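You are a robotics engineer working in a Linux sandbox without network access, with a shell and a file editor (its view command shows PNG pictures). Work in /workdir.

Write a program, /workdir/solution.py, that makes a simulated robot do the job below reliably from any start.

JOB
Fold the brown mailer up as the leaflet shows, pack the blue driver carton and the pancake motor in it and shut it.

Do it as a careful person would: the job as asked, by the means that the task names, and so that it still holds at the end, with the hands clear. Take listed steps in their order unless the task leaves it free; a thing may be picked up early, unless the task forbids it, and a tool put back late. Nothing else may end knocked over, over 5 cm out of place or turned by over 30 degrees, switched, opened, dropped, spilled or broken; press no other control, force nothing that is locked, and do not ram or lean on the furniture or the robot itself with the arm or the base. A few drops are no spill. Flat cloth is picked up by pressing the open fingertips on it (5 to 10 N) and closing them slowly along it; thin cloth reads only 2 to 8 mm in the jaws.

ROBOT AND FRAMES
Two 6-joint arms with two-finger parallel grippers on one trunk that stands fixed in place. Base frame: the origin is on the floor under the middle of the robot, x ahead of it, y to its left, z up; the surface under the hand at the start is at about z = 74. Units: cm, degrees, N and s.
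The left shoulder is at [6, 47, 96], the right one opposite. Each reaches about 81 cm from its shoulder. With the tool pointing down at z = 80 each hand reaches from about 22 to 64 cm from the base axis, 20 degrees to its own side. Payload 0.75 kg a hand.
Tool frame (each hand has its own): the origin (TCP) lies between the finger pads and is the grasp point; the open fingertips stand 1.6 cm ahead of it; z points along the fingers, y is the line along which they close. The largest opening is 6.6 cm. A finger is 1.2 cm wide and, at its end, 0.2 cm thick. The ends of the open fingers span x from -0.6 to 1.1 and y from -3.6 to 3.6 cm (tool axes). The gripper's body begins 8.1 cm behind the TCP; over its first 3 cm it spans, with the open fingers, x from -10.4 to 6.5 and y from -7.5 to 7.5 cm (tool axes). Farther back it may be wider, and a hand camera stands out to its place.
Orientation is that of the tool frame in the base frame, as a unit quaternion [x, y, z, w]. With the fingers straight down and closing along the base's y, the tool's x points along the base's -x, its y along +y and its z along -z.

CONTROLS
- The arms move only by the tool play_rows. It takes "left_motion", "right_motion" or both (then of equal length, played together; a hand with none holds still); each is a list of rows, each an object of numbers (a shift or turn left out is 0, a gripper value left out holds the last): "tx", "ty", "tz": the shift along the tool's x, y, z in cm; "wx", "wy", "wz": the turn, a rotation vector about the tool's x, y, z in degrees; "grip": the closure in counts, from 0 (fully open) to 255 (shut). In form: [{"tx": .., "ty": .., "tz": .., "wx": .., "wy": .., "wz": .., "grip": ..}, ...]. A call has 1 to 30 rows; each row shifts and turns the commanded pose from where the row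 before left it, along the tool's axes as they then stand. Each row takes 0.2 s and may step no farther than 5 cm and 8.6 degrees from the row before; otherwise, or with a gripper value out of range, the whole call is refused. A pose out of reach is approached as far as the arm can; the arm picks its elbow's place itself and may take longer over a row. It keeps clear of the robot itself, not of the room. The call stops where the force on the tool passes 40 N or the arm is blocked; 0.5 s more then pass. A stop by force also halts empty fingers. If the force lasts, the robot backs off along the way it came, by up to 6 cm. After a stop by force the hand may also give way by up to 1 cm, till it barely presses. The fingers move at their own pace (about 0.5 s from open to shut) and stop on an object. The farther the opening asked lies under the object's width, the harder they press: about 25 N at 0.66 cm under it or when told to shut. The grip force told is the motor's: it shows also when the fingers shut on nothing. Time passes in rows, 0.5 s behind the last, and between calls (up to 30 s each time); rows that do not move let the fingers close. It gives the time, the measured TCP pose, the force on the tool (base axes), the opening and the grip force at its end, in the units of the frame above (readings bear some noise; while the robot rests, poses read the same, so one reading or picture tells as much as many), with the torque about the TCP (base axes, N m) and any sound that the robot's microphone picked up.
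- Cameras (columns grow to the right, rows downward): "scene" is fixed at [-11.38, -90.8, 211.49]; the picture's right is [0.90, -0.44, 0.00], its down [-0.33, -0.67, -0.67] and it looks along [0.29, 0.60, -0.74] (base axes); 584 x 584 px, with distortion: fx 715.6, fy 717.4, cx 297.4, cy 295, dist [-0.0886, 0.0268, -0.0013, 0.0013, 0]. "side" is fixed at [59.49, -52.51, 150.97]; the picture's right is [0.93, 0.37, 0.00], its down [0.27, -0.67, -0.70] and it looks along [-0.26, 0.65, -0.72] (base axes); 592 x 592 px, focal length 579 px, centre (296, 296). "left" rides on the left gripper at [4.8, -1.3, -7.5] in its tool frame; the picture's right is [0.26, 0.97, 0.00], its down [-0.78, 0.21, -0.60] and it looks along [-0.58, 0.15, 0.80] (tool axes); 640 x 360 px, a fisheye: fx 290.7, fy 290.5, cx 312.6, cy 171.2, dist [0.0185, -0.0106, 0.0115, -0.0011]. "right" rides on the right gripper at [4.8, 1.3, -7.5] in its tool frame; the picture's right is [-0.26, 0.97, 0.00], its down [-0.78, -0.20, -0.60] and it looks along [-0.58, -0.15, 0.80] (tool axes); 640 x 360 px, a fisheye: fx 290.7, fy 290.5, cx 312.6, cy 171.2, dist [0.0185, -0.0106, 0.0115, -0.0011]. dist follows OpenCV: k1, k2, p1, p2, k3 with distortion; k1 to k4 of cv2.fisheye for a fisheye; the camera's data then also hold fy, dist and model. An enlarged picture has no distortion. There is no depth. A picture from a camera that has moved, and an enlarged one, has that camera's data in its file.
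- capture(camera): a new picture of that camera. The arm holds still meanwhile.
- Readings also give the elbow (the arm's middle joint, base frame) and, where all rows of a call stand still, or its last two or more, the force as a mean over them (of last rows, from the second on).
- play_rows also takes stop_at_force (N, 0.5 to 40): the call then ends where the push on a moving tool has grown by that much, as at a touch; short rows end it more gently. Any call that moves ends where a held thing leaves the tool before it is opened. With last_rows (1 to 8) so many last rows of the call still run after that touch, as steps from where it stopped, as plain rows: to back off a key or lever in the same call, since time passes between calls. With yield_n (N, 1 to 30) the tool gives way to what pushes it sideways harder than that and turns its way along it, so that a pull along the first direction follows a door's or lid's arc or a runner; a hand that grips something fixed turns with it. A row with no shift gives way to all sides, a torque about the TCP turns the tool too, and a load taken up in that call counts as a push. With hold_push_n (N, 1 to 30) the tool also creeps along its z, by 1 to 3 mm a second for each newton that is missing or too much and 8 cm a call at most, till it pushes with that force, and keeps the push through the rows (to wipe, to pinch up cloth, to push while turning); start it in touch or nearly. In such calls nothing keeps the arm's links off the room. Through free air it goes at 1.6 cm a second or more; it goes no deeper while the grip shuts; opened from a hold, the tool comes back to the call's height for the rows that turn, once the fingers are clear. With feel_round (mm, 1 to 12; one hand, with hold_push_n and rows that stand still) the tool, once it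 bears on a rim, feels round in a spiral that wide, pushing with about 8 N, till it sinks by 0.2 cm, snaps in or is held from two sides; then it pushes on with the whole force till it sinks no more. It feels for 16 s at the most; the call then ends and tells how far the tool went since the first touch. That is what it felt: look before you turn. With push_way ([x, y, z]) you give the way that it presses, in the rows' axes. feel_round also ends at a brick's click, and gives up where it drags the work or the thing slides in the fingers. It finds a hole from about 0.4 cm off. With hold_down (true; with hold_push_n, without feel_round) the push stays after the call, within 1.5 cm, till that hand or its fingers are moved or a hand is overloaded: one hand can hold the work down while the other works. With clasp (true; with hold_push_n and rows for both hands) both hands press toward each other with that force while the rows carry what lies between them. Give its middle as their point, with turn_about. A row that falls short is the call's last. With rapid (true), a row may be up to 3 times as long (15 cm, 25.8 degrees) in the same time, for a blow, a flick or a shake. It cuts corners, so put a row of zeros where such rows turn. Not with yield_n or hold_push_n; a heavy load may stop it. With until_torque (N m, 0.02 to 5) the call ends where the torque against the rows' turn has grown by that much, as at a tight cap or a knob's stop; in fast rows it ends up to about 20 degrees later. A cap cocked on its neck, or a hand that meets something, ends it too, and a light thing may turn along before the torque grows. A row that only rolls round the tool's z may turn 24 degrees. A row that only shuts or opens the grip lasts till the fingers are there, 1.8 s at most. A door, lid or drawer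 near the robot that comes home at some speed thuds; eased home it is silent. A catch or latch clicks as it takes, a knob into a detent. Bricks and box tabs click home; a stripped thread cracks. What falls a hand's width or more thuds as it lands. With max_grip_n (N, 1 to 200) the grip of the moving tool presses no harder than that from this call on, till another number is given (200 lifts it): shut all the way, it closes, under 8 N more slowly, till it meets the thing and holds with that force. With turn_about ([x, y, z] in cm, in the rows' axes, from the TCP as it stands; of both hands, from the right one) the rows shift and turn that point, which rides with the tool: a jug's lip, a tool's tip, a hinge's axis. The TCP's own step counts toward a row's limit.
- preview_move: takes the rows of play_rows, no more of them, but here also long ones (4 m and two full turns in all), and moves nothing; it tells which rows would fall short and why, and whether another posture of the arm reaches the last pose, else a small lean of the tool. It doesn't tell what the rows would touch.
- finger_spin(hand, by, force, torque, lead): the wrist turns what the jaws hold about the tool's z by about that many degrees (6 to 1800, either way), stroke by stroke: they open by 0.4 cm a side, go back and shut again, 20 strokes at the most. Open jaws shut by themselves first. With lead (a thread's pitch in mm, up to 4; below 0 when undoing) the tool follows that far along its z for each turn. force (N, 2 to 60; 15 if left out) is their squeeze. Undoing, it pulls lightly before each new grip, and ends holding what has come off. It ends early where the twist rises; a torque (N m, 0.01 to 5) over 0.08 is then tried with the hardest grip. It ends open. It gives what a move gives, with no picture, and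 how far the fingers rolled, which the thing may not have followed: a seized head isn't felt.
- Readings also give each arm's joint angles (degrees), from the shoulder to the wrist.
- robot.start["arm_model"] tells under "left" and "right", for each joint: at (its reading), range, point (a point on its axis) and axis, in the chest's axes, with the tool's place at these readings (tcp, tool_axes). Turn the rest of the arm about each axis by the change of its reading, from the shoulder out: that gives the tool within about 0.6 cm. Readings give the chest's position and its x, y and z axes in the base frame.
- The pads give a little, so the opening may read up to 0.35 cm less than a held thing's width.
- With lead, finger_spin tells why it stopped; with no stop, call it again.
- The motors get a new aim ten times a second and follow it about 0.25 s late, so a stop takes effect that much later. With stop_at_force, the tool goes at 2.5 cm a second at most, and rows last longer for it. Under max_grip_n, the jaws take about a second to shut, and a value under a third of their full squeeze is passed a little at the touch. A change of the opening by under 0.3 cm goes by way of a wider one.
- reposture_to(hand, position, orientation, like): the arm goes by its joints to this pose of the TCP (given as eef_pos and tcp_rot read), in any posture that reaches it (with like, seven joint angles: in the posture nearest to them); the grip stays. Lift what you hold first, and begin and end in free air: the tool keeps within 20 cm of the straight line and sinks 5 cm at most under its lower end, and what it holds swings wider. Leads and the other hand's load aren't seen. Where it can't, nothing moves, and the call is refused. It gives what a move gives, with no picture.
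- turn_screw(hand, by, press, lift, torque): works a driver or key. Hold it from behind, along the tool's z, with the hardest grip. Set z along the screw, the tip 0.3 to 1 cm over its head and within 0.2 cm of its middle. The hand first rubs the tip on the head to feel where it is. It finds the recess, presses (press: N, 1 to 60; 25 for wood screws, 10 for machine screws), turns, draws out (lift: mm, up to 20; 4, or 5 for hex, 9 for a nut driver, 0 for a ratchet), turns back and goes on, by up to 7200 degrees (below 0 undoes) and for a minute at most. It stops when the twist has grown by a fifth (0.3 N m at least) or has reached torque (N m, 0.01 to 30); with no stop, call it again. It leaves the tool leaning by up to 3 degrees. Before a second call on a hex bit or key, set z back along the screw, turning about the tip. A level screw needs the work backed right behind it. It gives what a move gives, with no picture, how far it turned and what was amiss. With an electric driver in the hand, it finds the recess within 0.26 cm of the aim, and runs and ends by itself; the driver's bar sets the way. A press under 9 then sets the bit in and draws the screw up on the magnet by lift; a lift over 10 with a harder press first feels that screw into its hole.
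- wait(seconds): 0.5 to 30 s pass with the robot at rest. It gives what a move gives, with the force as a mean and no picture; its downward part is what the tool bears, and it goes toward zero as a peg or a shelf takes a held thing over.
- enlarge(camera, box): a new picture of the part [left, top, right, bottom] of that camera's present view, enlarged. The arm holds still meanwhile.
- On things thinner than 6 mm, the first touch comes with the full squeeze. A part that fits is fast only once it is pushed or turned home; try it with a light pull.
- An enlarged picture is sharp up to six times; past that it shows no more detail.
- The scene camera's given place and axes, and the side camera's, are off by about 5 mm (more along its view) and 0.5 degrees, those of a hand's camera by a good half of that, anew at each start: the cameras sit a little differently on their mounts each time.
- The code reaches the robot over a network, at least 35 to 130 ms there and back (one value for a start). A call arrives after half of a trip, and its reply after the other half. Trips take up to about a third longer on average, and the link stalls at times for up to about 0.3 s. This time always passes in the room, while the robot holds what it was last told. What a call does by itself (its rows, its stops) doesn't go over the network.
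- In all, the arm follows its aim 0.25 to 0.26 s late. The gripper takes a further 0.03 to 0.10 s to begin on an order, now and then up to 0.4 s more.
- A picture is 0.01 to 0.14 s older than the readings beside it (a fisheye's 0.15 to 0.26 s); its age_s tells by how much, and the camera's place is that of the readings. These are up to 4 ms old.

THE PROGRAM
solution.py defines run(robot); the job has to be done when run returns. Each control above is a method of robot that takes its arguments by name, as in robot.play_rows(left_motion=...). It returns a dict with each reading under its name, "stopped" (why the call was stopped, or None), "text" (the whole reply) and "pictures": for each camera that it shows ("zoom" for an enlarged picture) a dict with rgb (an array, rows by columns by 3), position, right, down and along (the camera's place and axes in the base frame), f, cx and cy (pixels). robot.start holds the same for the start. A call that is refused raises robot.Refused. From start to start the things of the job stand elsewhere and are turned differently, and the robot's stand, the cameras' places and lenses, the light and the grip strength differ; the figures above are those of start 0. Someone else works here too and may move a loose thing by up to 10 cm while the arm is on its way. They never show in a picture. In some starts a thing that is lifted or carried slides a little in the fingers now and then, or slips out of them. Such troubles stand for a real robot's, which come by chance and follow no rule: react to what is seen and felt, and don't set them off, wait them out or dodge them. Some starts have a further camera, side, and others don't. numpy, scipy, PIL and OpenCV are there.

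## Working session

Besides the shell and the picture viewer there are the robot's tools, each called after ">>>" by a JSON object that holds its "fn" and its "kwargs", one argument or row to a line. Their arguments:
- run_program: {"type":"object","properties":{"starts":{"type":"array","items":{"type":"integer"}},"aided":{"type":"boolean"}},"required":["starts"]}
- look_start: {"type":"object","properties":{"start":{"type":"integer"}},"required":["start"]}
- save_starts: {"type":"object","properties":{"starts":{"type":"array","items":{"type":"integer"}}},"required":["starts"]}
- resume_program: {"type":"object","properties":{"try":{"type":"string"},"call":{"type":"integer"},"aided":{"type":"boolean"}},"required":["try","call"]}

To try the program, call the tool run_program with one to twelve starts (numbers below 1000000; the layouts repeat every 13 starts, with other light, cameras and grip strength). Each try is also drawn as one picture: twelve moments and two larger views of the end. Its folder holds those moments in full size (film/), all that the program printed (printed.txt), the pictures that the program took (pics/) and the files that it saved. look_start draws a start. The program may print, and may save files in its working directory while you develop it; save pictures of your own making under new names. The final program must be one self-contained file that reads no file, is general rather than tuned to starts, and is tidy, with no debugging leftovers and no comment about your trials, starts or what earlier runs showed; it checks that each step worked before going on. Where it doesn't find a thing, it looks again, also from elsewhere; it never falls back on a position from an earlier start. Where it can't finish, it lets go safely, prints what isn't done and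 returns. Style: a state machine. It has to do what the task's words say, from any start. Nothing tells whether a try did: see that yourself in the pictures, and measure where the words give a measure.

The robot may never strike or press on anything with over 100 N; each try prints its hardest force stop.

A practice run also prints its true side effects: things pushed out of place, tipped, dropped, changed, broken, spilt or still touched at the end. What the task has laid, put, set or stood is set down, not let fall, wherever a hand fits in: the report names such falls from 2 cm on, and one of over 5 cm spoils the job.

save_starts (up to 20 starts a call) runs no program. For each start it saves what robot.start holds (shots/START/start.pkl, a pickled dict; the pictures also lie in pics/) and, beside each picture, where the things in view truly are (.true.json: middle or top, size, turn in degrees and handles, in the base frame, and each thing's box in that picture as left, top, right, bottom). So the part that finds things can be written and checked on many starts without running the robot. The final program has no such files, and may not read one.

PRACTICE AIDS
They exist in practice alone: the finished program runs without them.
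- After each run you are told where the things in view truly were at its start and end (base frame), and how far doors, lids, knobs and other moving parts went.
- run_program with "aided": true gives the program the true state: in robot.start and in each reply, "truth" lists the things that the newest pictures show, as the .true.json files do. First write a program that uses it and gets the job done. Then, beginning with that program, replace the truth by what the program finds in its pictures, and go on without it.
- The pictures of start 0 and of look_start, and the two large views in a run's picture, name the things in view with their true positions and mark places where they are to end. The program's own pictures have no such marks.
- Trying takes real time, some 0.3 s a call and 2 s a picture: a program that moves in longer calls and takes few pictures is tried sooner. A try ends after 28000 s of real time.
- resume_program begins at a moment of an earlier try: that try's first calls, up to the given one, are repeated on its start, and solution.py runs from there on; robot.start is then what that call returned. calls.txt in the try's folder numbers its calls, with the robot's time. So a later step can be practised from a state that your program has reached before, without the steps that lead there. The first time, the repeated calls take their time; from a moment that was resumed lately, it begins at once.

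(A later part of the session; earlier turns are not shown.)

```bash
cd /workdir && cat src/40_job.py
```

```text
# ---------------------------------------------------------------- the handwork

INSIDE = tilt(20, 8, 90)
CARRY = tilt(0, 8, 180)


class Hands(Eyes):
    """Each method makes one fold or move and leaves the hands free of it; the state machine looks and judges."""

    def press(self, hand, point, attitude, force, tip=TIP):
        """Set the tip down from just above the point and bear on it. Gives the height at which it stands."""
        self.go(hand, self.way(hand, point + 0.7 * UP, attitude, tip), 2, free=True)
        self.go(hand, [self.way(hand, point, attitude, tip), self.way(hand, point, attitude, tip, push=-force * UP)], 0.4, rest=1)
        self.show(f'pressed {self.where(hand, tip)}', (hand,))  #D
        return self.where(hand, tip)[2]

    def lift(self, hands, by):
        goals = {hand: self.arms[hand].goal for hand in hands}
        self.move({hand: [Way(goal.p + 0.3 * UP, goal.R), Way(goal.p + by * UP, goal.R)] for hand, goal in goals.items()}, 1.5, free=True)
        self.holder = None if self.holder in hands else self.holder

    def hold(self, hand, spot, attitude, brace=0, above=9):
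        """Pin the card to the table with shut fingertips, braced by brace newtons along u."""
        self.travel({hand: self.way(hand, vec(*spot, above), attitude, grip=SHUT)})
        self.press(hand, vec(*spot, CARD), attitude, 15)
        if brace:
            self.go(hand, self.way(hand, (*spot, CARD), attitude, push=(brace, 0, -15)))
        self.holder = hand
        self.box.angles["floor"] = 0

    def enter(self, hand):
        """Pin the floor between the standing walls."""
        self.travel({hand: self.way(hand, (-1.2, 24, 13), INSIDE, grip=SHUT)})
        self.hold(hand, (-1.2, 3.3), INSIDE, above=11)

    def leave(self):
        hand, self.holder = self.holder, None
        u, v, _ = self.where(hand)
        self.go(hand, [self.way(hand, point, INSIDE) for point in ((u, v, 0.8), (u, v, 10), (-1.2, 24, 13))], free=True)

    def let_go(self):
        """Set down what a hand still carries, clear of the mailer. Then draw both hands out along their fingers and raise them."""
        thing, self.load, self.holder = self.load, None, None
        if thing and self.arms[thing.hand].gap > 1:
            u, v, _ = self.where(thing.hand)
            if abs(v) < 16:
                self.go(thing.hand, [self.way(thing.hand, (u, out, 9), CARRY) for out in (v, 24)], free=True)
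            self.put_aside(thing, self.arms[thing.hand].pose[0][:2])
        paths = {}
        for hand, arm in self.arms.items():
            p, R = arm.pose
            out = p - 9 * R[:, 2] * (p[2] < TABLE + 26)
            paths[hand] = [Way(p - back * R[:, 2], R, closure(min(WIDE, arm.gap + 1))) for back in (0.2, 0.4, 0.6)]
            paths[hand] += [Way(out, R), Way(vec(*out[:2], max(out[2], TABLE + 27)), R)]
        self.move(paths, 1.5, free=True, max_grip_n=200)

    def drag(self, place):
        """Slide the blank by fingertips pressed on both side flaps."""
        def both(*spots):
            return {hand: [self.way(hand, spot[hand], tilt(12, -3), grip=SHUT) for spot in spots] for hand in HANDS}

        def above(z):
            return dict.fromkeys(HANDS, vec(1.5, 19.5, CARD + z))

        self.travel(both(above(10)))
        self.move(both(above(0.7)), 2, free=True)
        self.move(both(above(0)), 0.4, rest=4, hold_push_n=6)
        stuck = {hand: vec(*self.where(hand)[:2], CARD) for hand in HANDS}
        start, steps = self.box.place, []
        for share in (0.25, 0.5, 0.75, 1):
            self.box.place = start + share * (place - start)
            steps.append(both(stuck))
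        self.move({hand: [step[hand][0] for step in steps] for hand in HANDS}, 0.35, rest=2, hold_push_n=6)
        beyond = {hand: stuck[hand] + np.clip(stuck[hand] - self.where(hand), -1.5, 1.5) * (1, 1, 0) for hand in HANDS}
        self.show(f'dragged {beyond["left"]-stuck["left"]} {beyond["right"]-stuck["right"]}')  #D
        self.move(both(beyond, beyond, beyond, stuck), 0.2, hold_push_n=6)
        self.lift(HANDS, 6)

    def shove(self, place):
        """Slide the folded box between fingertips that clasp its side walls."""
        def clasp(out, z=3.2, force=0):
            return {hand: self.claw(hand, 10 + out, z, 58, 0, inward=force) for hand in HANDS}

        self.travel(clasp(12, 11))
        self.move(clasp(1), 2, free=True)
        steps, start = [clasp(0), clasp(0, force=7)], self.box.place
        for share in (0.25, 0.5, 0.75, 1):
            self.box.place = start + share * (place - start)
            steps.append(clasp(0, force=7))
        self.move({hand: [step[hand] for step in steps + [clasp(0), clasp(1)]] for hand in HANDS}, 0.3)
        self.move(clasp(12, 11), free=True)

    def hook(self, hand, pivot, axis, edge, heading, follow, force):
        """Start a flat flap by friction: a fingertip slides along the table into its edge, pushes on it and goes up.

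        Gives the poses along the flap's arc, in which the hand turns with it for follow degrees.
        """
        pivot, outward, edge = vec(*pivot, 0), vec(cos(heading), sin(heading), 0), vec(*edge, 0)
        attitude, finger = turn(8 * np.cross(UP, outward)) @ tilt(spin=heading - 88), pad(WIDE)
        start = edge + 0.9 * outward

        def raised(angle, push, out=0):
            Q = turn(axis * angle)
            return self.way(hand, pivot + Q @ (edge + out * outward - pivot), turn(axis * min(angle, follow)) @ attitude, finger,
                            push=Q @ (min(1, angle / 15) * UP / 5 - outward) * push)

        self.travel({hand: self.way(hand, start + 5 * UP, attitude, finger, OPEN)})
        edge[2] = self.press(hand, start, attitude, 3, finger)
        self.go(hand, [self.way(hand, edge, attitude, finger, push=-down * UP - inward * outward)
                       for down, inward in ((4, 5), (4, 9), (12, 4), (7, force), (0, force))], 0.2)
        self.show(f'at edge {self.where(hand, finger)}', (hand,))  #D
        edge[:2] += outward[:2] * np.clip((self.where(hand, finger) - edge) @ outward, -0.3, 0.6)
        self.go(hand, raised(np.degrees(2 / np.linalg.norm(np.cross(axis, edge - pivot))), force), 0.25)
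        self.show(f'started {self.where(hand, finger)}', (hand,))  #D
        return raised

    def crease_back(self):
        """Bend the back wall a little, by the lid's wing, so that the lid stays off the table."""
        self.hold("right", (0, -0.5), tilt(25, 14), brace=3)
        raised = self.hook("left", (5.9, 0), PANELS["back"].axis, (22.65, 9.9), 19.5, 90, 8)
        self.go("left", [raised(a, 7) for a in (12, 18, 24, 29, 33)], 0.6, rest=12)
        self.show('top', ("left",))  #D
        self.go("left", [raised(24, 4), raised(14, 2), raised(10, 0, 1), raised(24, 0, 2)], 1.5, free=True)
        self.lift(["right"], 8)
        self.box.angles["back"] = 6

    def under_lid(self, angle, v=6.5, along=0):
        """The open left hand straddling the tuck's edge, on its way round the back wall's crease."""
        lean = [np.interp(angle, (0, 100, 150), ends) for ends in ((60, 60, 46), (0, 0, -28), (0, -80, -90))]
        point = vec(5.9 + 19.5 * cos(angle), v, 19.5 * sin(angle))
        return self.way("left", point, tilt(*lean), pad(WIDE), OPEN, along * vec(-sin(angle), 0, cos(angle)))

    def lift_lid(self, top):
        """Bend the back wall by the lid from below, while the other hand pins the floor."""
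        low = max(1.2, self.box.angles["back"] - 8)
        self.travel({"left": self.under_lid(low + 15, 15)})
        self.hold("right", (-1, 0), tilt(30, 8))
        self.go("left", [self.under_lid(low, 11), self.under_lid(low)], 1.5, free=True)
        self.go("left", [self.under_lid(a, along=1.3) for a in np.linspace(low + 10, top, 6)], 2, rest=10)
        self.go("left", [self.under_lid(a) for a in np.linspace(top - 10, 0.75 * top - 23, 4)], 2, free=True)
        self.box.angles["back"] = 0.65 * (top - 27)

    def deepen_back(self):
        self.lift_lid(51)
        self.go("left", [self.under_lid(10), self.under_lid(10, 13)], 2, free=True)
        self.lift(HANDS, 8)

    def raise_front(self):
        """Pressing the raised lid down rocks the blank's front off the table; a finger goes under and brings the wall round."""
        hand, finger = "right", pad(-WIDE)

        def arc(angle, r, along=0):
            attitude = tilt(np.interp(angle, (70, 150), (6, 28)), np.interp(angle, (0, 40, 100, 150), (20, 22, 10, 2)), -90)
            point = vec(-5.9 - r * cos(angle), 7, r * sin(angle))
            return self.way(hand, point, attitude, finger, OPEN, along * vec(sin(angle), 0, cos(angle)))

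        bend, front = self.box.angles["back"], self.box.angles["front"]
        spot, attitude = vec(3, -3, CARD), tilt(40, -14)
        if front < 20:
            self.travel({hand: arc(20, 7.6), "left": self.way("left", (14, 2, 3 + 9 * sin(bend)), tilt(15, 5), grip=SHUT)})
            self.go("left", self.way("left", (14, 2, 1 + 8 * sin(bend)), tilt(15, 5)), free=True)
            self.go("left", [self.way("left", (14, 2, CARD), tilt(15, 5), push=-f * UP) for f in (0, 6)], 0.6)
            reach = 6.2 - 8.4 * sin(min(bend, 13) - 2.3)
            self.go(hand, [arc(3, 6.6), arc(3, reach)], 1, rest=1)
            self.show(f'under {self.where(hand, finger)}')  #D
            self.lift(["left"], 6)
            self.go("left", self.way("left", spot + 5 * UP, attitude))
            start = [arc(8, min(reach, 5.3), 3), arc(22, 5.1, 4), arc(40, 5.1, 4)]
        else:
            self.travel({hand: arc(front - 15, 10), "left": self.way("left", spot + 9 * UP, attitude, grip=SHUT)})
            start = [arc(front - 15, 5.2), arc(front, 5.2, 3)]
        self.go("left", self.way("left", spot + 1.5 * UP, attitude), free=True)
        self.go("left", [self.way("left", spot, attitude, push=-8 * UP), self.way("left", spot, attitude, push=(-2, 0, -15))], 0.4)
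        self.go(hand, start, 0.5)
        self.go(hand, [arc(a, 5.2, 4.5) for a in np.linspace(max(55, front + 10), 130, 7)], 1)
        self.go(hand, [arc(139, 5.2, 6), arc(147, 5.2, 8)], 0.5)
        self.call("wait", seconds=5)
        self.show(f'bent {self.where(hand, finger)}')  #D
        self.go(hand, [arc(a, 5.2) for a in (140, 125, 110, 95, 80, 72)] + [arc(76, 11)], 1.2, free=True)
        self.lift(["left"], 8)
        self.box.angles.update({"floor": 14, "back": 15, "front": 86, "left front ear": -20, "right front ear": -20})

    def pin_flap(self):
        self.hold("right", (0, 15), tilt(45))

    def raise_back(self):
        """Carry the lid over. The holding hand has to make room for it on the way."""
        hand, arc, bend = "left", self.under_lid, self.box.angles["back"]
        if bend < 25:
            self.lift_lid(66)
            self.lift(["right"], 2)
            self.go("right", self.way("right", (0, 15, 2), tilt(45)), free=True)
            self.press("right", vec(0, 15, CARD), tilt(45), 15)
            self.holder = "right"
        else:
            self.travel({hand: arc(bend + 7, 15)})
            self.go(hand, [arc(bend - 8, 11), arc(bend - 8)], 1.5, free=True)
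            self.pin_flap()
        self.go(hand, [arc(a, along=min(1.3, (a - 30) / 30)) for a in np.linspace(max(35, bend), 100, 7)], 2)
        self.go(hand, [arc(a, along=1.4) for a in np.linspace(110, 146, 5)], 2)
        self.call("wait", seconds=5)
        self.show('over')  #D
        self.go(hand, [arc(a) for a in np.linspace(135, 72, 7)] + [arc(72, 19)], 3, free=True)
        self.box.angles.update(back=76, lid=4)

    def overbend_back(self):
        """Press the back wall far over from behind, so that it springs back no farther than upright."""
        hand = "left"

        def arc(angle, force=0, r=5.4, v=2):
            lean = [np.interp(angle, (75, 100, 150), ends) for ends in ((25, 25, 10), (-56, -42, -20))]
            point = self.box.spot("back", 5.9 + r, v, -CARD / 2, back=angle)
            slope = np.interp(angle, (80, 135), (35, 80))
            return self.way(hand, point, tilt(*lean, -30), grip=SHUT, push=-force * vec(cos(slope), 0, sin(slope)))

        bend = self.box.angles["back"]
        if not self.holder:
            self.pin_flap()
        self.travel({hand: [self.way(hand, (6, 24, 20), tilt(25, -20, -40), grip=SHUT), arc(bend - 18, 0, 15, 20)]})
        self.go(hand, [arc(bend - 18, 0, 15), arc(bend - 16)], 3, free=True)
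        self.go(hand, [arc(a, f) for a, f in ((85, 1), (100, 3), (115, 4), (130, 6))], 0.6)
        self.go(hand, [arc(a, f) for a, f in ((140, 10), (152, 14))], 0.4)
        self.call("wait", seconds=5)
        self.show(f'over {self.where(hand)}')  #D
        self.go(hand, [arc(a, f) for a, f in ((140, 3), (125, 1), (110, 0), (95, 0), (72, 0))], 0.8)
        self.go(hand, [arc(65, 0, 15), arc(65, 0, 15, 20)], 3, free=True)
        self.travel({hand: self.way(hand, (6, 24, 20), tilt(25, -20, -40))})
        self.lift(["right"], 6)
        self.box.angles.update({"back": 84, "left back ear": -12, "right back ear": -12})

    def fold_ear(self, hand, wall):
        """Sweep an ear round with shut fingers, well past the square, so that it stays about square."""
        ear, m, u = f"left {wall} ear", *((1, 8.6) if wall == "back" else (-1, -9.6))

        def arc(angle, along=0, clear=0, aside=0):
            point, ahead = (self.box.spot(ear, u, 13.8, z, **{ear: angle}) for z in (-CARD, 1 - CARD))
            push = along * (ahead - point)
            point += clear * vec(m * cos(max(0, angle)), sin(max(0, angle)), 0) + aside * vec(0, 1, 0.25)
            attitude = tilt(61, np.interp(angle, (0, 60, 150), (-2, 8, 17)), -72) if m > 0 else tilt(63, -12, -85)
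            return self.way(hand, point, attitude, grip=SHUT, push=push)

        start = self.box.angles[f"{hand} {wall} ear"]
        clear = 2 - 1.3 * sin(min(0, start))
        self.travel({hand: arc(start, 0, clear, 8)})
        self.go(hand, arc(start, 0, clear), 2, free=True)
        self.go(hand, [arc(a, 1.7) for a in np.linspace(start + 8, 152, 11)], 1)
        self.call("wait", seconds=4)
        self.show('bent')  #D
        self.go(hand, [arc(130), arc(105), arc(80), arc(72, aside=1), arc(72, aside=10)], 2, free=True)
        self.box.angles[f"{hand} {wall} ear"] = 86

    def crease_side(self, hand):
        """Bend the inner wall up a little, so that a finger can get under the side flap."""
        raised = self.hook(hand, (0, 16.48), vec(1, 0, 0), (0.4, 23.0), 90, 0, 12)
        self.go(hand, [raised(24, 12), raised(34, 12), raised(44, 11), raised(53, 10)], 0.25, rest=8)
        self.show('top', (hand,))  #D
        self.go(hand, [raised(42, 8), raised(30, 4), raised(28, 0, 1), raised(35, 0, 6)], 0.6, free=True)
        self.box.angles[hand + " inner"] = 24

    def square(self, hand, wall):
        """Nudge a wall upright again from outside, the back one by the lid's wing: folding its ears has opened it."""
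        m, r, v, attitude, over = (1, 13.3, 12, tilt(70, -15), 96) if wall == "back" else (-1, 4.5, 8.4, tilt(50), 90)

        def arc(angle, v=v):
            return self.way(hand, (m * (6.5 + r * cos(angle)), v, r * sin(angle)), attitude, grip=SHUT)

        start, station = min(65, self.box.angles[wall] - 18), self.way(hand, (m * 9, 21, 9), attitude, grip=SHUT)
        self.travel({hand: station})
        self.go(hand, [arc(start, v + 5), arc(start)], 3, free=True)
        self.go(hand, [arc(start + 15), arc(over)], r / 8, rest=2)
        self.go(hand, [arc(80), arc(65)], r / 10)
        self.go(hand, [arc(60, v + 5), station], 3, free=True)
        self.box.angles[wall] = 87

    def claw(self, hand, v, z, out=62, gap=3.2, down=0, inward=0):
        """The hand that works on a side wall from outside; v and z place its upper finger."""
        return self.way(hand, (-0.6, v, z), tilt(out, 6), pad(-gap), closure(gap), vec(0, -inward, -down))

    def roll_side(self, hand):
        """One hand raises the side flap and backs it, the other rolls the inner wall down till its tabs click."""
        roller = other(hand)

        def outside(*pose, **push):
            return self.claw(hand, *pose, **push)

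        def inside(v, z, outward=0, down=0):
            return self.way(roller, (-0.9, -v, z), tilt(29, 9, 90), TIP + (0.5, 0, 0), push=(0, -outward, -down))

        if self.box.angles[hand + " outer"] < 30:
            before = outside(24.3, 1.3, 50, 0)
            under = (21.7, 0.9, 50), (20.4, 2.2, 50), (18.7, 1.4, 50), (17.4, 3.6, 55), (15.9, 5.9, 58)
            rising = [outside(v, z, out, 0) for v, z, out in under]
            rising += [outside(13.3, 7.9), outside(10, 9), outside(7.6, 8.6), outside(8.2, 7.3, down=5)]
        else:
            before = outside(17, 7, gap=5.2)
            rising = [outside(v, z, gap=5.2) for v, z in ((12.7, 7), (10, 8.4), (7.7, 9))] + [outside(8.2, 6.8, down=8)]
        self.travel({hand: outside(26, 10, 50, 0)})
        self.go(hand, before, 2, free=True)
        self.go(hand, rising, 0.8)
        self.peek('up')  #D
        self.holder = None
        self.go(roller, [self.way(roller, (-1.2, 3.3, z), INSIDE) for z in (0.6, 4)] + [inside(0, 10), inside(5.3, 9.8)], 2, free=True)
        self.move({hand: [rising[-1], outside(8.2, 7, down=8), outside(8.3, 6.9, down=8, inward=2),
                          outside(8.3, 6.9, down=8, inward=5), outside(8.3, 6.9, down=5, inward=8)],
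                   roller: [inside(5.5, 6.8, 0, 3), inside(6.2, 4.9, 1, 3), inside(7.3, 3.3, 2, 3),
                            inside(8.3, 2.1, 5, 3), inside(9, 1.5, 8, 3)]}, 0.4, rest=3)
        self.move({hand: outside(8.3, 6.9, down=3, inward=5), roller: inside(9, 0.75, 6, 15)}, 0.3, rest=3)
        self.peek('rolled')  #D
        self.go(hand, [outside(8.6, 7.8), outside(11, 9), outside(11, 9, gap=0)], 1.5)
        self.seat_side(hand, 58)
        for force in (10, 14):
            if self.heard.count("click") < 2:  # the tabs stand short of their slots: squeeze the wall's foot between the hands
                self.show('no click')  #D
                self.go(hand, outside(12, 3, 58, 0), 2, free=True)
                self.move({hand: [outside(10, 3, 58, 0, inward=f) for f in (0, force)],
                           roller: [inside(9, 1.3), inside(9, 1.3, force), inside(9, 0.75, 6, 15)]}, 0.3, rest=3)
                self.go(hand, [outside(12, z, 58, 0) for z in (3, 9)], 1.5)
                self.seat_side(hand, 58)
        away = [self.way(roller, point, INSIDE) for point in ((-1.2, 4, 13), (-1.2, 24, 14))]
        self.go(roller, [inside(8.4, 1), inside(6.5, 2), inside(2, 9), *away], 2, free=True)
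        self.seat_side(hand, 50)
        for name, angle in (("outer", 90), ("top", 93), ("inner", 86), ("front ear", 90), ("back ear", 90)):
            self.box.angles[f"{hand} {name}"] = angle

    def seat_side(self, hand, out):
        """Press on the wall's top, which drives the tabs into the floor."""
        self.go(hand, self.claw(hand, 8.6, 8, out, 0), 1.5, free=True)
        self.go(hand, [self.claw(hand, 8.6, 6.8, out, 0, down) for down in (10, 25)], 0.4, rest=10)
        self.show('seated')  #D
        self.go(hand, [self.claw(hand, v, z, out, 0) for v, z in ((8.6, 7.2), (10, 9), (22, 11))], 2, free=True)

    def pick(self, thing, place):
        """Take a close look at the thing, grip it across its width and raise it a little."""
        hand = thing.hand
        for _ in range(4):
            seen = find(self.downward(hand, place, 25), thing)
            print("hover", thing.name, place, seen)  #D
            if seen is not None and np.linalg.norm(seen[:2] - place[:2]) < 3.5:
                break
            place = self.search(thing) if seen is None else seen
        else:
            raise Trouble(f"the {thing.name} isn't seen from close by")
        R = rz(seen[2] + 180) @ CARRY

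        def over(z, grip=None):
            return Way(vec(*seen[:2], TABLE + z) - R @ TIP, R, grip)

        self.travel({hand: over(4, OPEN)})
        self.go(hand, over(0.4), 1.2, rest=1)
        if self.arms[hand].pose[0][2] > over(1.1).p[2]:
            raise Trouble(f"a finger came down on the {thing.name}")
        self.load = thing
        self.go(hand, over(0.4, SHUT), rest=4, max_grip_n=20)
        self.check_grip(thing)
        self.go(hand, over(2.4), 1, free=True)
        self.check_grip(thing)

    def check_grip(self, thing):
        print("gap", self.arms[thing.hand].gap)  #D
        if not -0.6 < self.arms[thing.hand].gap - thing.width < 0.3:
            raise Trouble(f"the {thing.name} isn't held well")

    def put_aside(self, thing, at):
        hand, R = thing.hand, rz(180) @ CARRY
        self.go(hand, [Way(vec(*at, TABLE + z) - R @ TIP, R) for z in (2.4, 0.4)], 2)
        self.load = None
        self.go(hand, self.arms[hand].goal._replace(grip=OPEN), rest=2)
        self.go(hand, Way(self.arms[hand].goal.p + 10 * UP, R), free=True, max_grip_n=200)

    def put_in(self, thing):
        """Set the thing down in this hand's half of the mailer."""
        hand = thing.hand

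        def at(v, z, grip=None):
            return self.way(hand, (-0.4, v, z), CARRY, grip=grip)

        self.travel({hand: at(27, 3)})
        self.check_grip(thing)
        self.go(hand, [at(17, 9), at(3.2, 9)], 3, free=True)
        self.go(hand, at(3.2, CARD + 0.45), 1.5)
        self.show(f'down {self.arms[hand].gap}', (hand,))  #D
        self.load = None
        self.go(hand, at(3.2, CARD + 0.45, closure(thing.width + 0.8)), rest=3)
        self.go(hand, [at(3.2, 3), at(3.2, 9.5), at(24, 12)], 3, free=True, max_grip_n=200)

    def on_lid(self, v, ahead, r=8.0):
        """The point r up the lid and ahead of its middle plane."""
        return self.box.spot("lid", 12.23 + r, v, ahead)

    def straddle(self, hand, first, second, attitude):
        """The pose with one pad's end at the first point and the other plumb with the second, leaning like attitude."""
        z, span = attitude[:, 2], second - first
        span[2] = -span[:2] @ z[:2] / z[2]
        y = unit(span) * np.sign(span @ attitude[:, 1])
        gap = min(WIDE, np.linalg.norm(span))
        return self.way(hand, first + unit(span) * gap / 2, np.column_stack([np.cross(y, z), y, z]), grip=closure(gap))

    def turn_wings(self):
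        """Both hands at once: one finger backs the lid from the front while the other brings the wing round."""
        def turning(hand, angle, up=0):
            v, ahead, back = (np.interp(angle, (0, 60, 108), ends) for ends in ((7.0, 6.4, 5.2), (0.7, 0.8, 0.7), (25, 33, 33)))
            second = self.box.spot("left wing", 20.23, 12.7, np.interp(angle, (0, 80), (-1.3, -0.6)), left_wing=angle)
            pose = self.straddle(hand, self.on_lid(v, ahead + max(0, -angle / 25)), second, tilt(10, back, 20))
            return pose._replace(p=pose.p + up * UP)

        def both(*steps):
            return {hand: [turning(hand, *step) for step in steps] for hand in HANDS}

        self.travel({hand: self.way(hand, (-1, 22, 26), tilt(0, 20, -15), grip=OPEN) for hand in HANDS})
        self.move(both((-18, 11), (-18,)), 2, free=True)
        self.move(both((0,), (20,), (40,), (60,), (80,), (95,), (108,)), 0.6)
        self.call("wait", seconds=3)
        self.peek('turned')  #D
        self.move(both((90,), (70,), (50,), (35,), (35, 11)), 1.5, free=True)
        self.box.angles.update({hand + " wing": 56 for hand in HANDS})

    def pinch_wings(self):
        """Squeeze each wing far over against the lid, so that it springs back no farther than square."""
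        def pinching(hand, angle, slack=0, out=0):
            second = self.box.spot("left wing", 19.5, 12.7, np.interp(angle, (90, 150), (-0.6, -0.15)), left_wing=angle)
            second += (-slack, out, 0.8 * out)
            first = vec(self.on_lid(0, np.interp(angle, (90, 120), (-0.8, -0.15)), 7.3)[0], *second[1:])
            return self.straddle(hand, first, second, tilt(45, 0, 90))

        def both(*steps):
            return {hand: [pinching(hand, *step) for step in steps] for hand in HANDS}

        start = min(58, *(self.box.angles[hand + " wing"] - 12 for hand in HANDS))
        self.travel(both((start, 0, 12)))
        self.move(both((start,)), 2, free=True)
        self.move(both((70,), (90,), (110,), (130,), (145,), (160,)), 0.6)
        self.call("wait", seconds=5)
        self.peek('pinched')  #D
        self.move(both((160, 0.8), (140, 0.4), (120, 0.4), (100, 0.4), (85, 0.4), (80, 3)), 0.4, rest=3)
        self.peek('opened')  #D
        self.move(both((80, 3, 12)), 2, free=True)
        self.box.angles.update({hand + " wing": 92 for hand in HANDS})

    def behind(self, hand, off=0, v=5.5, force=0):
        """Shut fingertips behind the back wall, so that the mailer can't slide away."""
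        return self.way(hand, self.box.spot("back", 11, v, -0.5 - off), tilt(48, -32), grip=SHUT, push=(-force, 0, 0))

    def crease_tuck(self):
        """Pinch the tuck from above and turn it about its crease."""
        hand, stop = HANDS
        upright, start = self.box.angles["back"] + self.box.angles["lid"] - 90, self.box.angles["tuck"]

        def turned(angle, gap=0, push=0, off=0):
            point = self.box.spot("tuck", 23.65 + 1.2, -3.5, tuck=angle)
            return self.way(hand, point, ry(-angle - upright) @ tilt(22, 0, -90), grip=closure(gap), push=(push, 0, -push / 2), off=off)

        self.travel({stop: self.behind(stop, 2, 22)})
        self.travel({hand: turned(start, 4, off=8)})
        self.move({hand: turned(start, 4), stop: [self.behind(stop, 1.5), self.behind(stop)]}, 2, free=True)
        self.go(hand, turned(start), rest=3)
        self.move({hand: [turned(a, push=3) for a in np.linspace(start + 15, 98, 6)], stop: self.behind(stop, force=2)}, 1)
        self.call("wait", seconds=4)
        self.peek('turned')  #D
        self.move({hand: [turned(75, push=2), turned(52)], stop: self.behind(stop)}, 1.5)
        self.go(hand, [turned(52, 3), turned(50, 3, off=1), turned(50, 3, off=8)], 1.5, free=True)
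        self.go(stop, [self.behind(stop, 2), self.behind(stop, 2, 22)], free=True)
        self.box.angles["tuck"] = 51

    def tuck_in(self):
        """Press the tuck in with one finger, pinch it against the lid, and carry both over till the tuck is behind the front wall."""
        (hand, stop), v = HANDS, -3.5

        def corner(lid, tuck, slack=WIDE, along=0, ahead=0, up=0):
            """along pushes toward the lid's crease, ahead round it."""
            attitude = tilt(np.interp(lid, (10, 50), (26, 18)), np.interp(lid, (5, 60), (-6, 25)), -90)
            front = self.box.spot("tuck", 23.65 + np.interp(tuck, (70, 105), (4.3, 3.6)), v, -0.25, lid=lid, tuck=tuck)
            crease, below, lower = (self.box.spot("lid", u, v, z, lid=lid) for u, z in ((23.65, -0.15), (23.65, 0.85), (22.65, -0.15)))
            across, below = attitude[:, 1], below - crease
            gap = min(WIDE, (crease - front) @ below / (across @ below) + slack)
            push = along * (lower - crease) + ahead * below
            return self.way(hand, front + across * gap / 2 + up * UP, attitude, grip=closure(gap), push=push)

        def both(*steps):
            poses = [corner(*step) for step in steps]
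            return {hand: poses, stop: [self.behind(stop, 0, 4.5, max(1, pose.push @ self.box.axes[:, 0])) for pose in poses]}

        def on_top(lid, r, back, gap, down):
            """The rear finger on the lid; as the hand rights itself, the front one rises clear of the front wall."""
            point = self.box.spot("lid", 12.23 + r, v, -0.15, lid=lid)
            return self.way(hand, point, tilt(18, back, -90), pad(gap), closure(gap), -down * UP)

        lid, tuck = self.box.angles["lid"], self.box.angles["tuck"]
        self.travel({stop: self.behind(stop, 2, 22)})
        self.travel({hand: corner(lid, tuck, up=6)})
        self.move({hand: corner(lid, tuck, up=1), stop: [self.behind(stop, 1.5), self.behind(stop)]}, 2, free=True)
        bending = [(lid, a, WIDE, np.interp(a, (tuck, tuck + 40), (1, 6))) for a in np.linspace(tuck + 8, 110, 5)]
        self.move(both((lid, tuck), *bending), 0.5, rest=2)
        self.peek('pressed in')  #D
        self.move(both((lid, 110, 0.6, 6), (lid + 2, 113, -0.3, 5)), 0.3, rest=2)
        self.peek('pinched')  #D
        self.box.angles["back"] = 90
        self.move(both(*[(a, 113, -0.4, np.interp(a, (30, 60), (5, 2.5)), 2) for a in np.linspace(lid + 6, 70, 7)]), 0.5, rest=1)
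        self.peek('70')  #D
        righting = [on_top(71, 7, 12, 4.7, 3), on_top(72, 7.2, 2, 5.2, 3), on_top(74, 7.4, 0, 6, 3)]
        self.move({hand: righting, stop: self.behind(stop, 1.5)}, 0.3)
        self.peek('righted')  #D
        self.go(hand, [on_top(78, 7.6, 0, WIDE, 4), on_top(88, 7.6, 2, WIDE, 9)], 0.4, rest=4)
        self.peek('88')  #D
        self.go(stop, self.behind(stop, 2, 22), free=True)
        self.lift([hand], 10)
        self.box.angles.update(lid=85, tuck=92)

    def press_lid(self):
        hand = "left"

        def on_top(lid, force=0, up=0):
            return self.way(hand, self.box.spot("lid", 21.8, 0, -0.15, lid=lid) + up * UP, tilt(18, 10, -90), grip=SHUT, push=-force * UP)

        lid = self.box.angles["lid"]
        self.travel({hand: on_top(lid, up=5)})
        self.go(hand, on_top(lid, up=1), 2, free=True)
        self.go(hand, [on_top(lid, 3), on_top(87, 8), on_top(91, 13)], 0.4, rest=10)
        self.show('lid')  #D
        self.lift([hand], 10)
        self.box.angles.update(lid=90, tuck=89)
```

```bash
cd /workdir && grep -v "out of reach" runs/114_start77/out.txt | sed -n '136,200p' | cut -c1-200; sed -n '345,390p' runs/114_start77/calls.txt | cut -c1-160
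```

```text
inspect pancake motor [36.31 -2.81  0.  ]
poor fit [  51.35  746.9  1035.82]
[385 880s 1216r] LOOK33 [ 30.78  15.41 -33.06] d[ -5.51  15.09 -34.24] err fit 390/434/0 
--- centring the box 1
astray ['right'] [array([-0.06, -0.17,  0.49])]
astray ['right'] [array([-0.05, -0.2 ,  0.49])]
poor fit [ 87.71 639.57 474.03]
[541 1025s 1386r] LOOK34 [ 28.01   0.78 -28.54] d[ -7.99   0.78 -28.54] err fit 403/453/0 
--- centring the box 2
poor fit [ 89.58 705.64 745.32]
[672 1148s 1494r] LOOK35 [ 27.61  -0.68 -24.66] d[ -8.39  -0.68 -24.66] err fit 385/428/0 
--- centring the box 3
poor fit [ 78.53 701.07 684.14]
[801 1270s 1613r] LOOK36 [ 27.23  -2.2  -20.89] d[ -8.77  -2.2  -20.89] err fit 371/418/0 
--- centring the box 4
poor fit [ 44.56 703.48 984.88]
[925 1382s 1719r] LOOK37 [ 26.88  -3.53 -18.03] d[ -9.12  -3.53 -18.03] err fit 393/450/0 
--- centring the box 5
poor fit [  35.41  698.51 1128.89]
[1048 1492s 1819r] LOOK38 [ 26.56  -4.84 -15.35] d[ -9.44  -4.84 -15.35] err fit 385/437/0 
--- centring the box 6
poor fit [  29.72  764.94 1463.1 ]
[1173 1603s 1923r] LOOK39 [ 26.26  -6.01 -13.06] d[ -9.74  -6.01 -13.06] err fit 374/429/0 
--- centring the box 7
STOP 1281 stopped in row 2 (right hand): the force on the tool passed its limit at 47 N (the readings are from after the stop) (hand on the robot's body); the c
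wings: stopped in row 2 (right hand): the force on the tool passed its limit at 47 N (the readings are from after the stop) (hand on the robot's body)
--- getting over mishaps 4
STOP 1282 stopped in row 6 (right hand): the arm was blocked (arm near the robot's body); the commanded pose is now the measured one
wings: stopped in row 6 (right hand): the arm was blocked (arm near the robot's body)
--- getting over mishaps 5
astray ['left'] [array([ 0.15,  0.06, -0.49])]
poor fit [  34.65  727.75 1454.81]
[1307 1723s 2058r] LOOK40 [ 25.98  -6.95 -11.05] d[-10.02  -6.95 -11.05] err fit 356/413/0 
--- centring the box 8
astray ['right'] [array([0.26, 0.27, 0.64])]
[1390 1808s 2172r] LOOK41 [33.83  0.13 -1.23] d[-2.17  0.13 -1.23] err fit 651/719/0 
--- centring the box 9
[1398 1828s 2192r] LOOK42 [36.05 -0.04 -0.26] d[ 0.05 -0.04 -0.26] err fit 636/697/0 
--- turning the wings in 1
[1402 1846s] turned  | l e=[ 0.3   0.3  -0.13] F=[-2  7  1] | r e=[ 0.32 -0.39 -0.06] F=[-4 -8  0]
[1407 1855s 2221r] LOOK43 [37.23 -0.08  0.47] d[ 1.18 -0.05  0.73] err fit 629/714/0 B=85 lid=6 Lw=54 Rw=55
--- setting the wings 1
[1411 1876s] pinched  | l e=[ 3.27  3.94 -0.74] F=[-8 22  1] | r e=[ 3.47 -4.21 -0.79] F=[ -6 -24   1]
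[1412 1881s] opened  | l e=[0.06 0.01 0.07] F=[ 8 -4 -2] | r e=[0.18 0.05 0.01] F=[ 8  5 -4]
amiss ['front', 'back', 'left outer', 'right front ear'] ['front', 'left outer']
[1418 1891s 2254r] LOOK44 [31.75  0.53  4.46] d[-5.48  0.62  3.99] err fit 626/695/0 B=85 lid=9 Lw=55 Rw=55
--- centring the box 10
[1427 1918s 2279r] LOOK45 [36.11 -0.01  0.86] d[ 0.11 -0.01  0.86] err fit 659/734/0 
--- setting the wings 2
[1431 1937s] pinched  | l e=[ 3.19  3.92 -0.84] F=[-8 24  1] | r e=[ 3.6  -4.23 -0.81] F=[ -6 -24   1]
[1432 1942s] opened  | l e=[-0.   -0.09  0.14] F=[ 7 -5 -4] | r e=[ 0.13 -0.05 -0.06] F=[ 8  5 -4]
amiss ['front'] ['front']
[1438 1952s 2320r] LOOK46 [30.36 -1.99 -6.13] d[-5.75 -1.98 -6.99] err fit 557/627/0 B=85 lid=9 Lw=55 Rw=54
--- centring the box 11
[1447 1979s 2347r] LOOK47 [36.08 -0.09  0.01] d[ 0.08 -0.09  0.01] err fit 655/726/0 
--- setting the wings 3
[1451 1999s] pinched  | l e=[ 3.36  4.01 -0.72] F=[-9 24  2] | r e=[ 3.47 -4.13 -0.97] F=[ -7 -24   0]
[1452 2004s] opened  | l e=[ 0.02 -0.05  0.06] F=[ 8 -4 -3] | r e=[ 0.07 -0.04 -0.05] F=[ 8  5 -3]
amiss ['front', 'left front ear'] ['front']
[1458 2014s 2392r] LOOK48 [30.41 -1.2  -4.96] d[-5.67 -1.11 -4.97] err fit 574/648/0 B=85 lid=9 Lw=55 Rw=55
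--- centring the box 12
[1467 2042s 2425r] LOOK49 [36.07 -0.04  0.21] d[ 0.07 -0.04  0.21] err fit 661/733/0 
--- setting the wings 4
[1471 2061s] pinched  | l e=[-0.05 -0.03  0.01] F=[-4  3  0] | r e=[ 0.02  0.1  -0.05] F=[-5 -4  1]
[1472 2066s] opened  | l e=[-0.02  0.01  0.08] F=[ 9 -5 -2] | r e=[ 0.    0.05 -0.06] F=[10  5 -3]
345 807.1 s play_rows
346 808.5 s play_rows
347 810.9 s play_rows
348 812.1 s play_rows
349 818.7 s play_rows
350 821.1 s play_rows
351 825.1 s play_rows
352 826.1 s play_rows
353 827.1 s play_rows
354 831.2 s play_rows
355 831.3 s enlarge
356 831.4 s capture
357 831.5 s capture
358 833.4 s play_rows
359 835.6 s play_rows
360 835.7 s capture
361 837.8 s play_rows
362 838.6 s play_rows
363 840.6 s play_rows
364 840.8 s capture
365 842.6 s play_rows
366 842.7 s enlarge
367 846.8 s play_rows
368 846.9 s capture
369 848.8 s play_rows
370 850.2 s play_rows
371 852.4 s play_rows
372 853.7 s play_rows
373 860.2 s play_rows
374 863.0 s play_rows
375 865.0 s play_rows
376 866.8 s play_rows
377 870.0 s play_rows
378 870.8 s play_rows
379 875.5 s play_rows
380 875.6 s capture
381 877.6 s play_rows
382 879.5 s play_rows
383 879.6 s enlarge
384 879.7 s capture
385 879.8 s capture
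386 887.0 s play_rows
387 889.0 s play_rows
388 889.8 s play_rows
389 890.9 s play_rows
390 891.7 s play_rows
```

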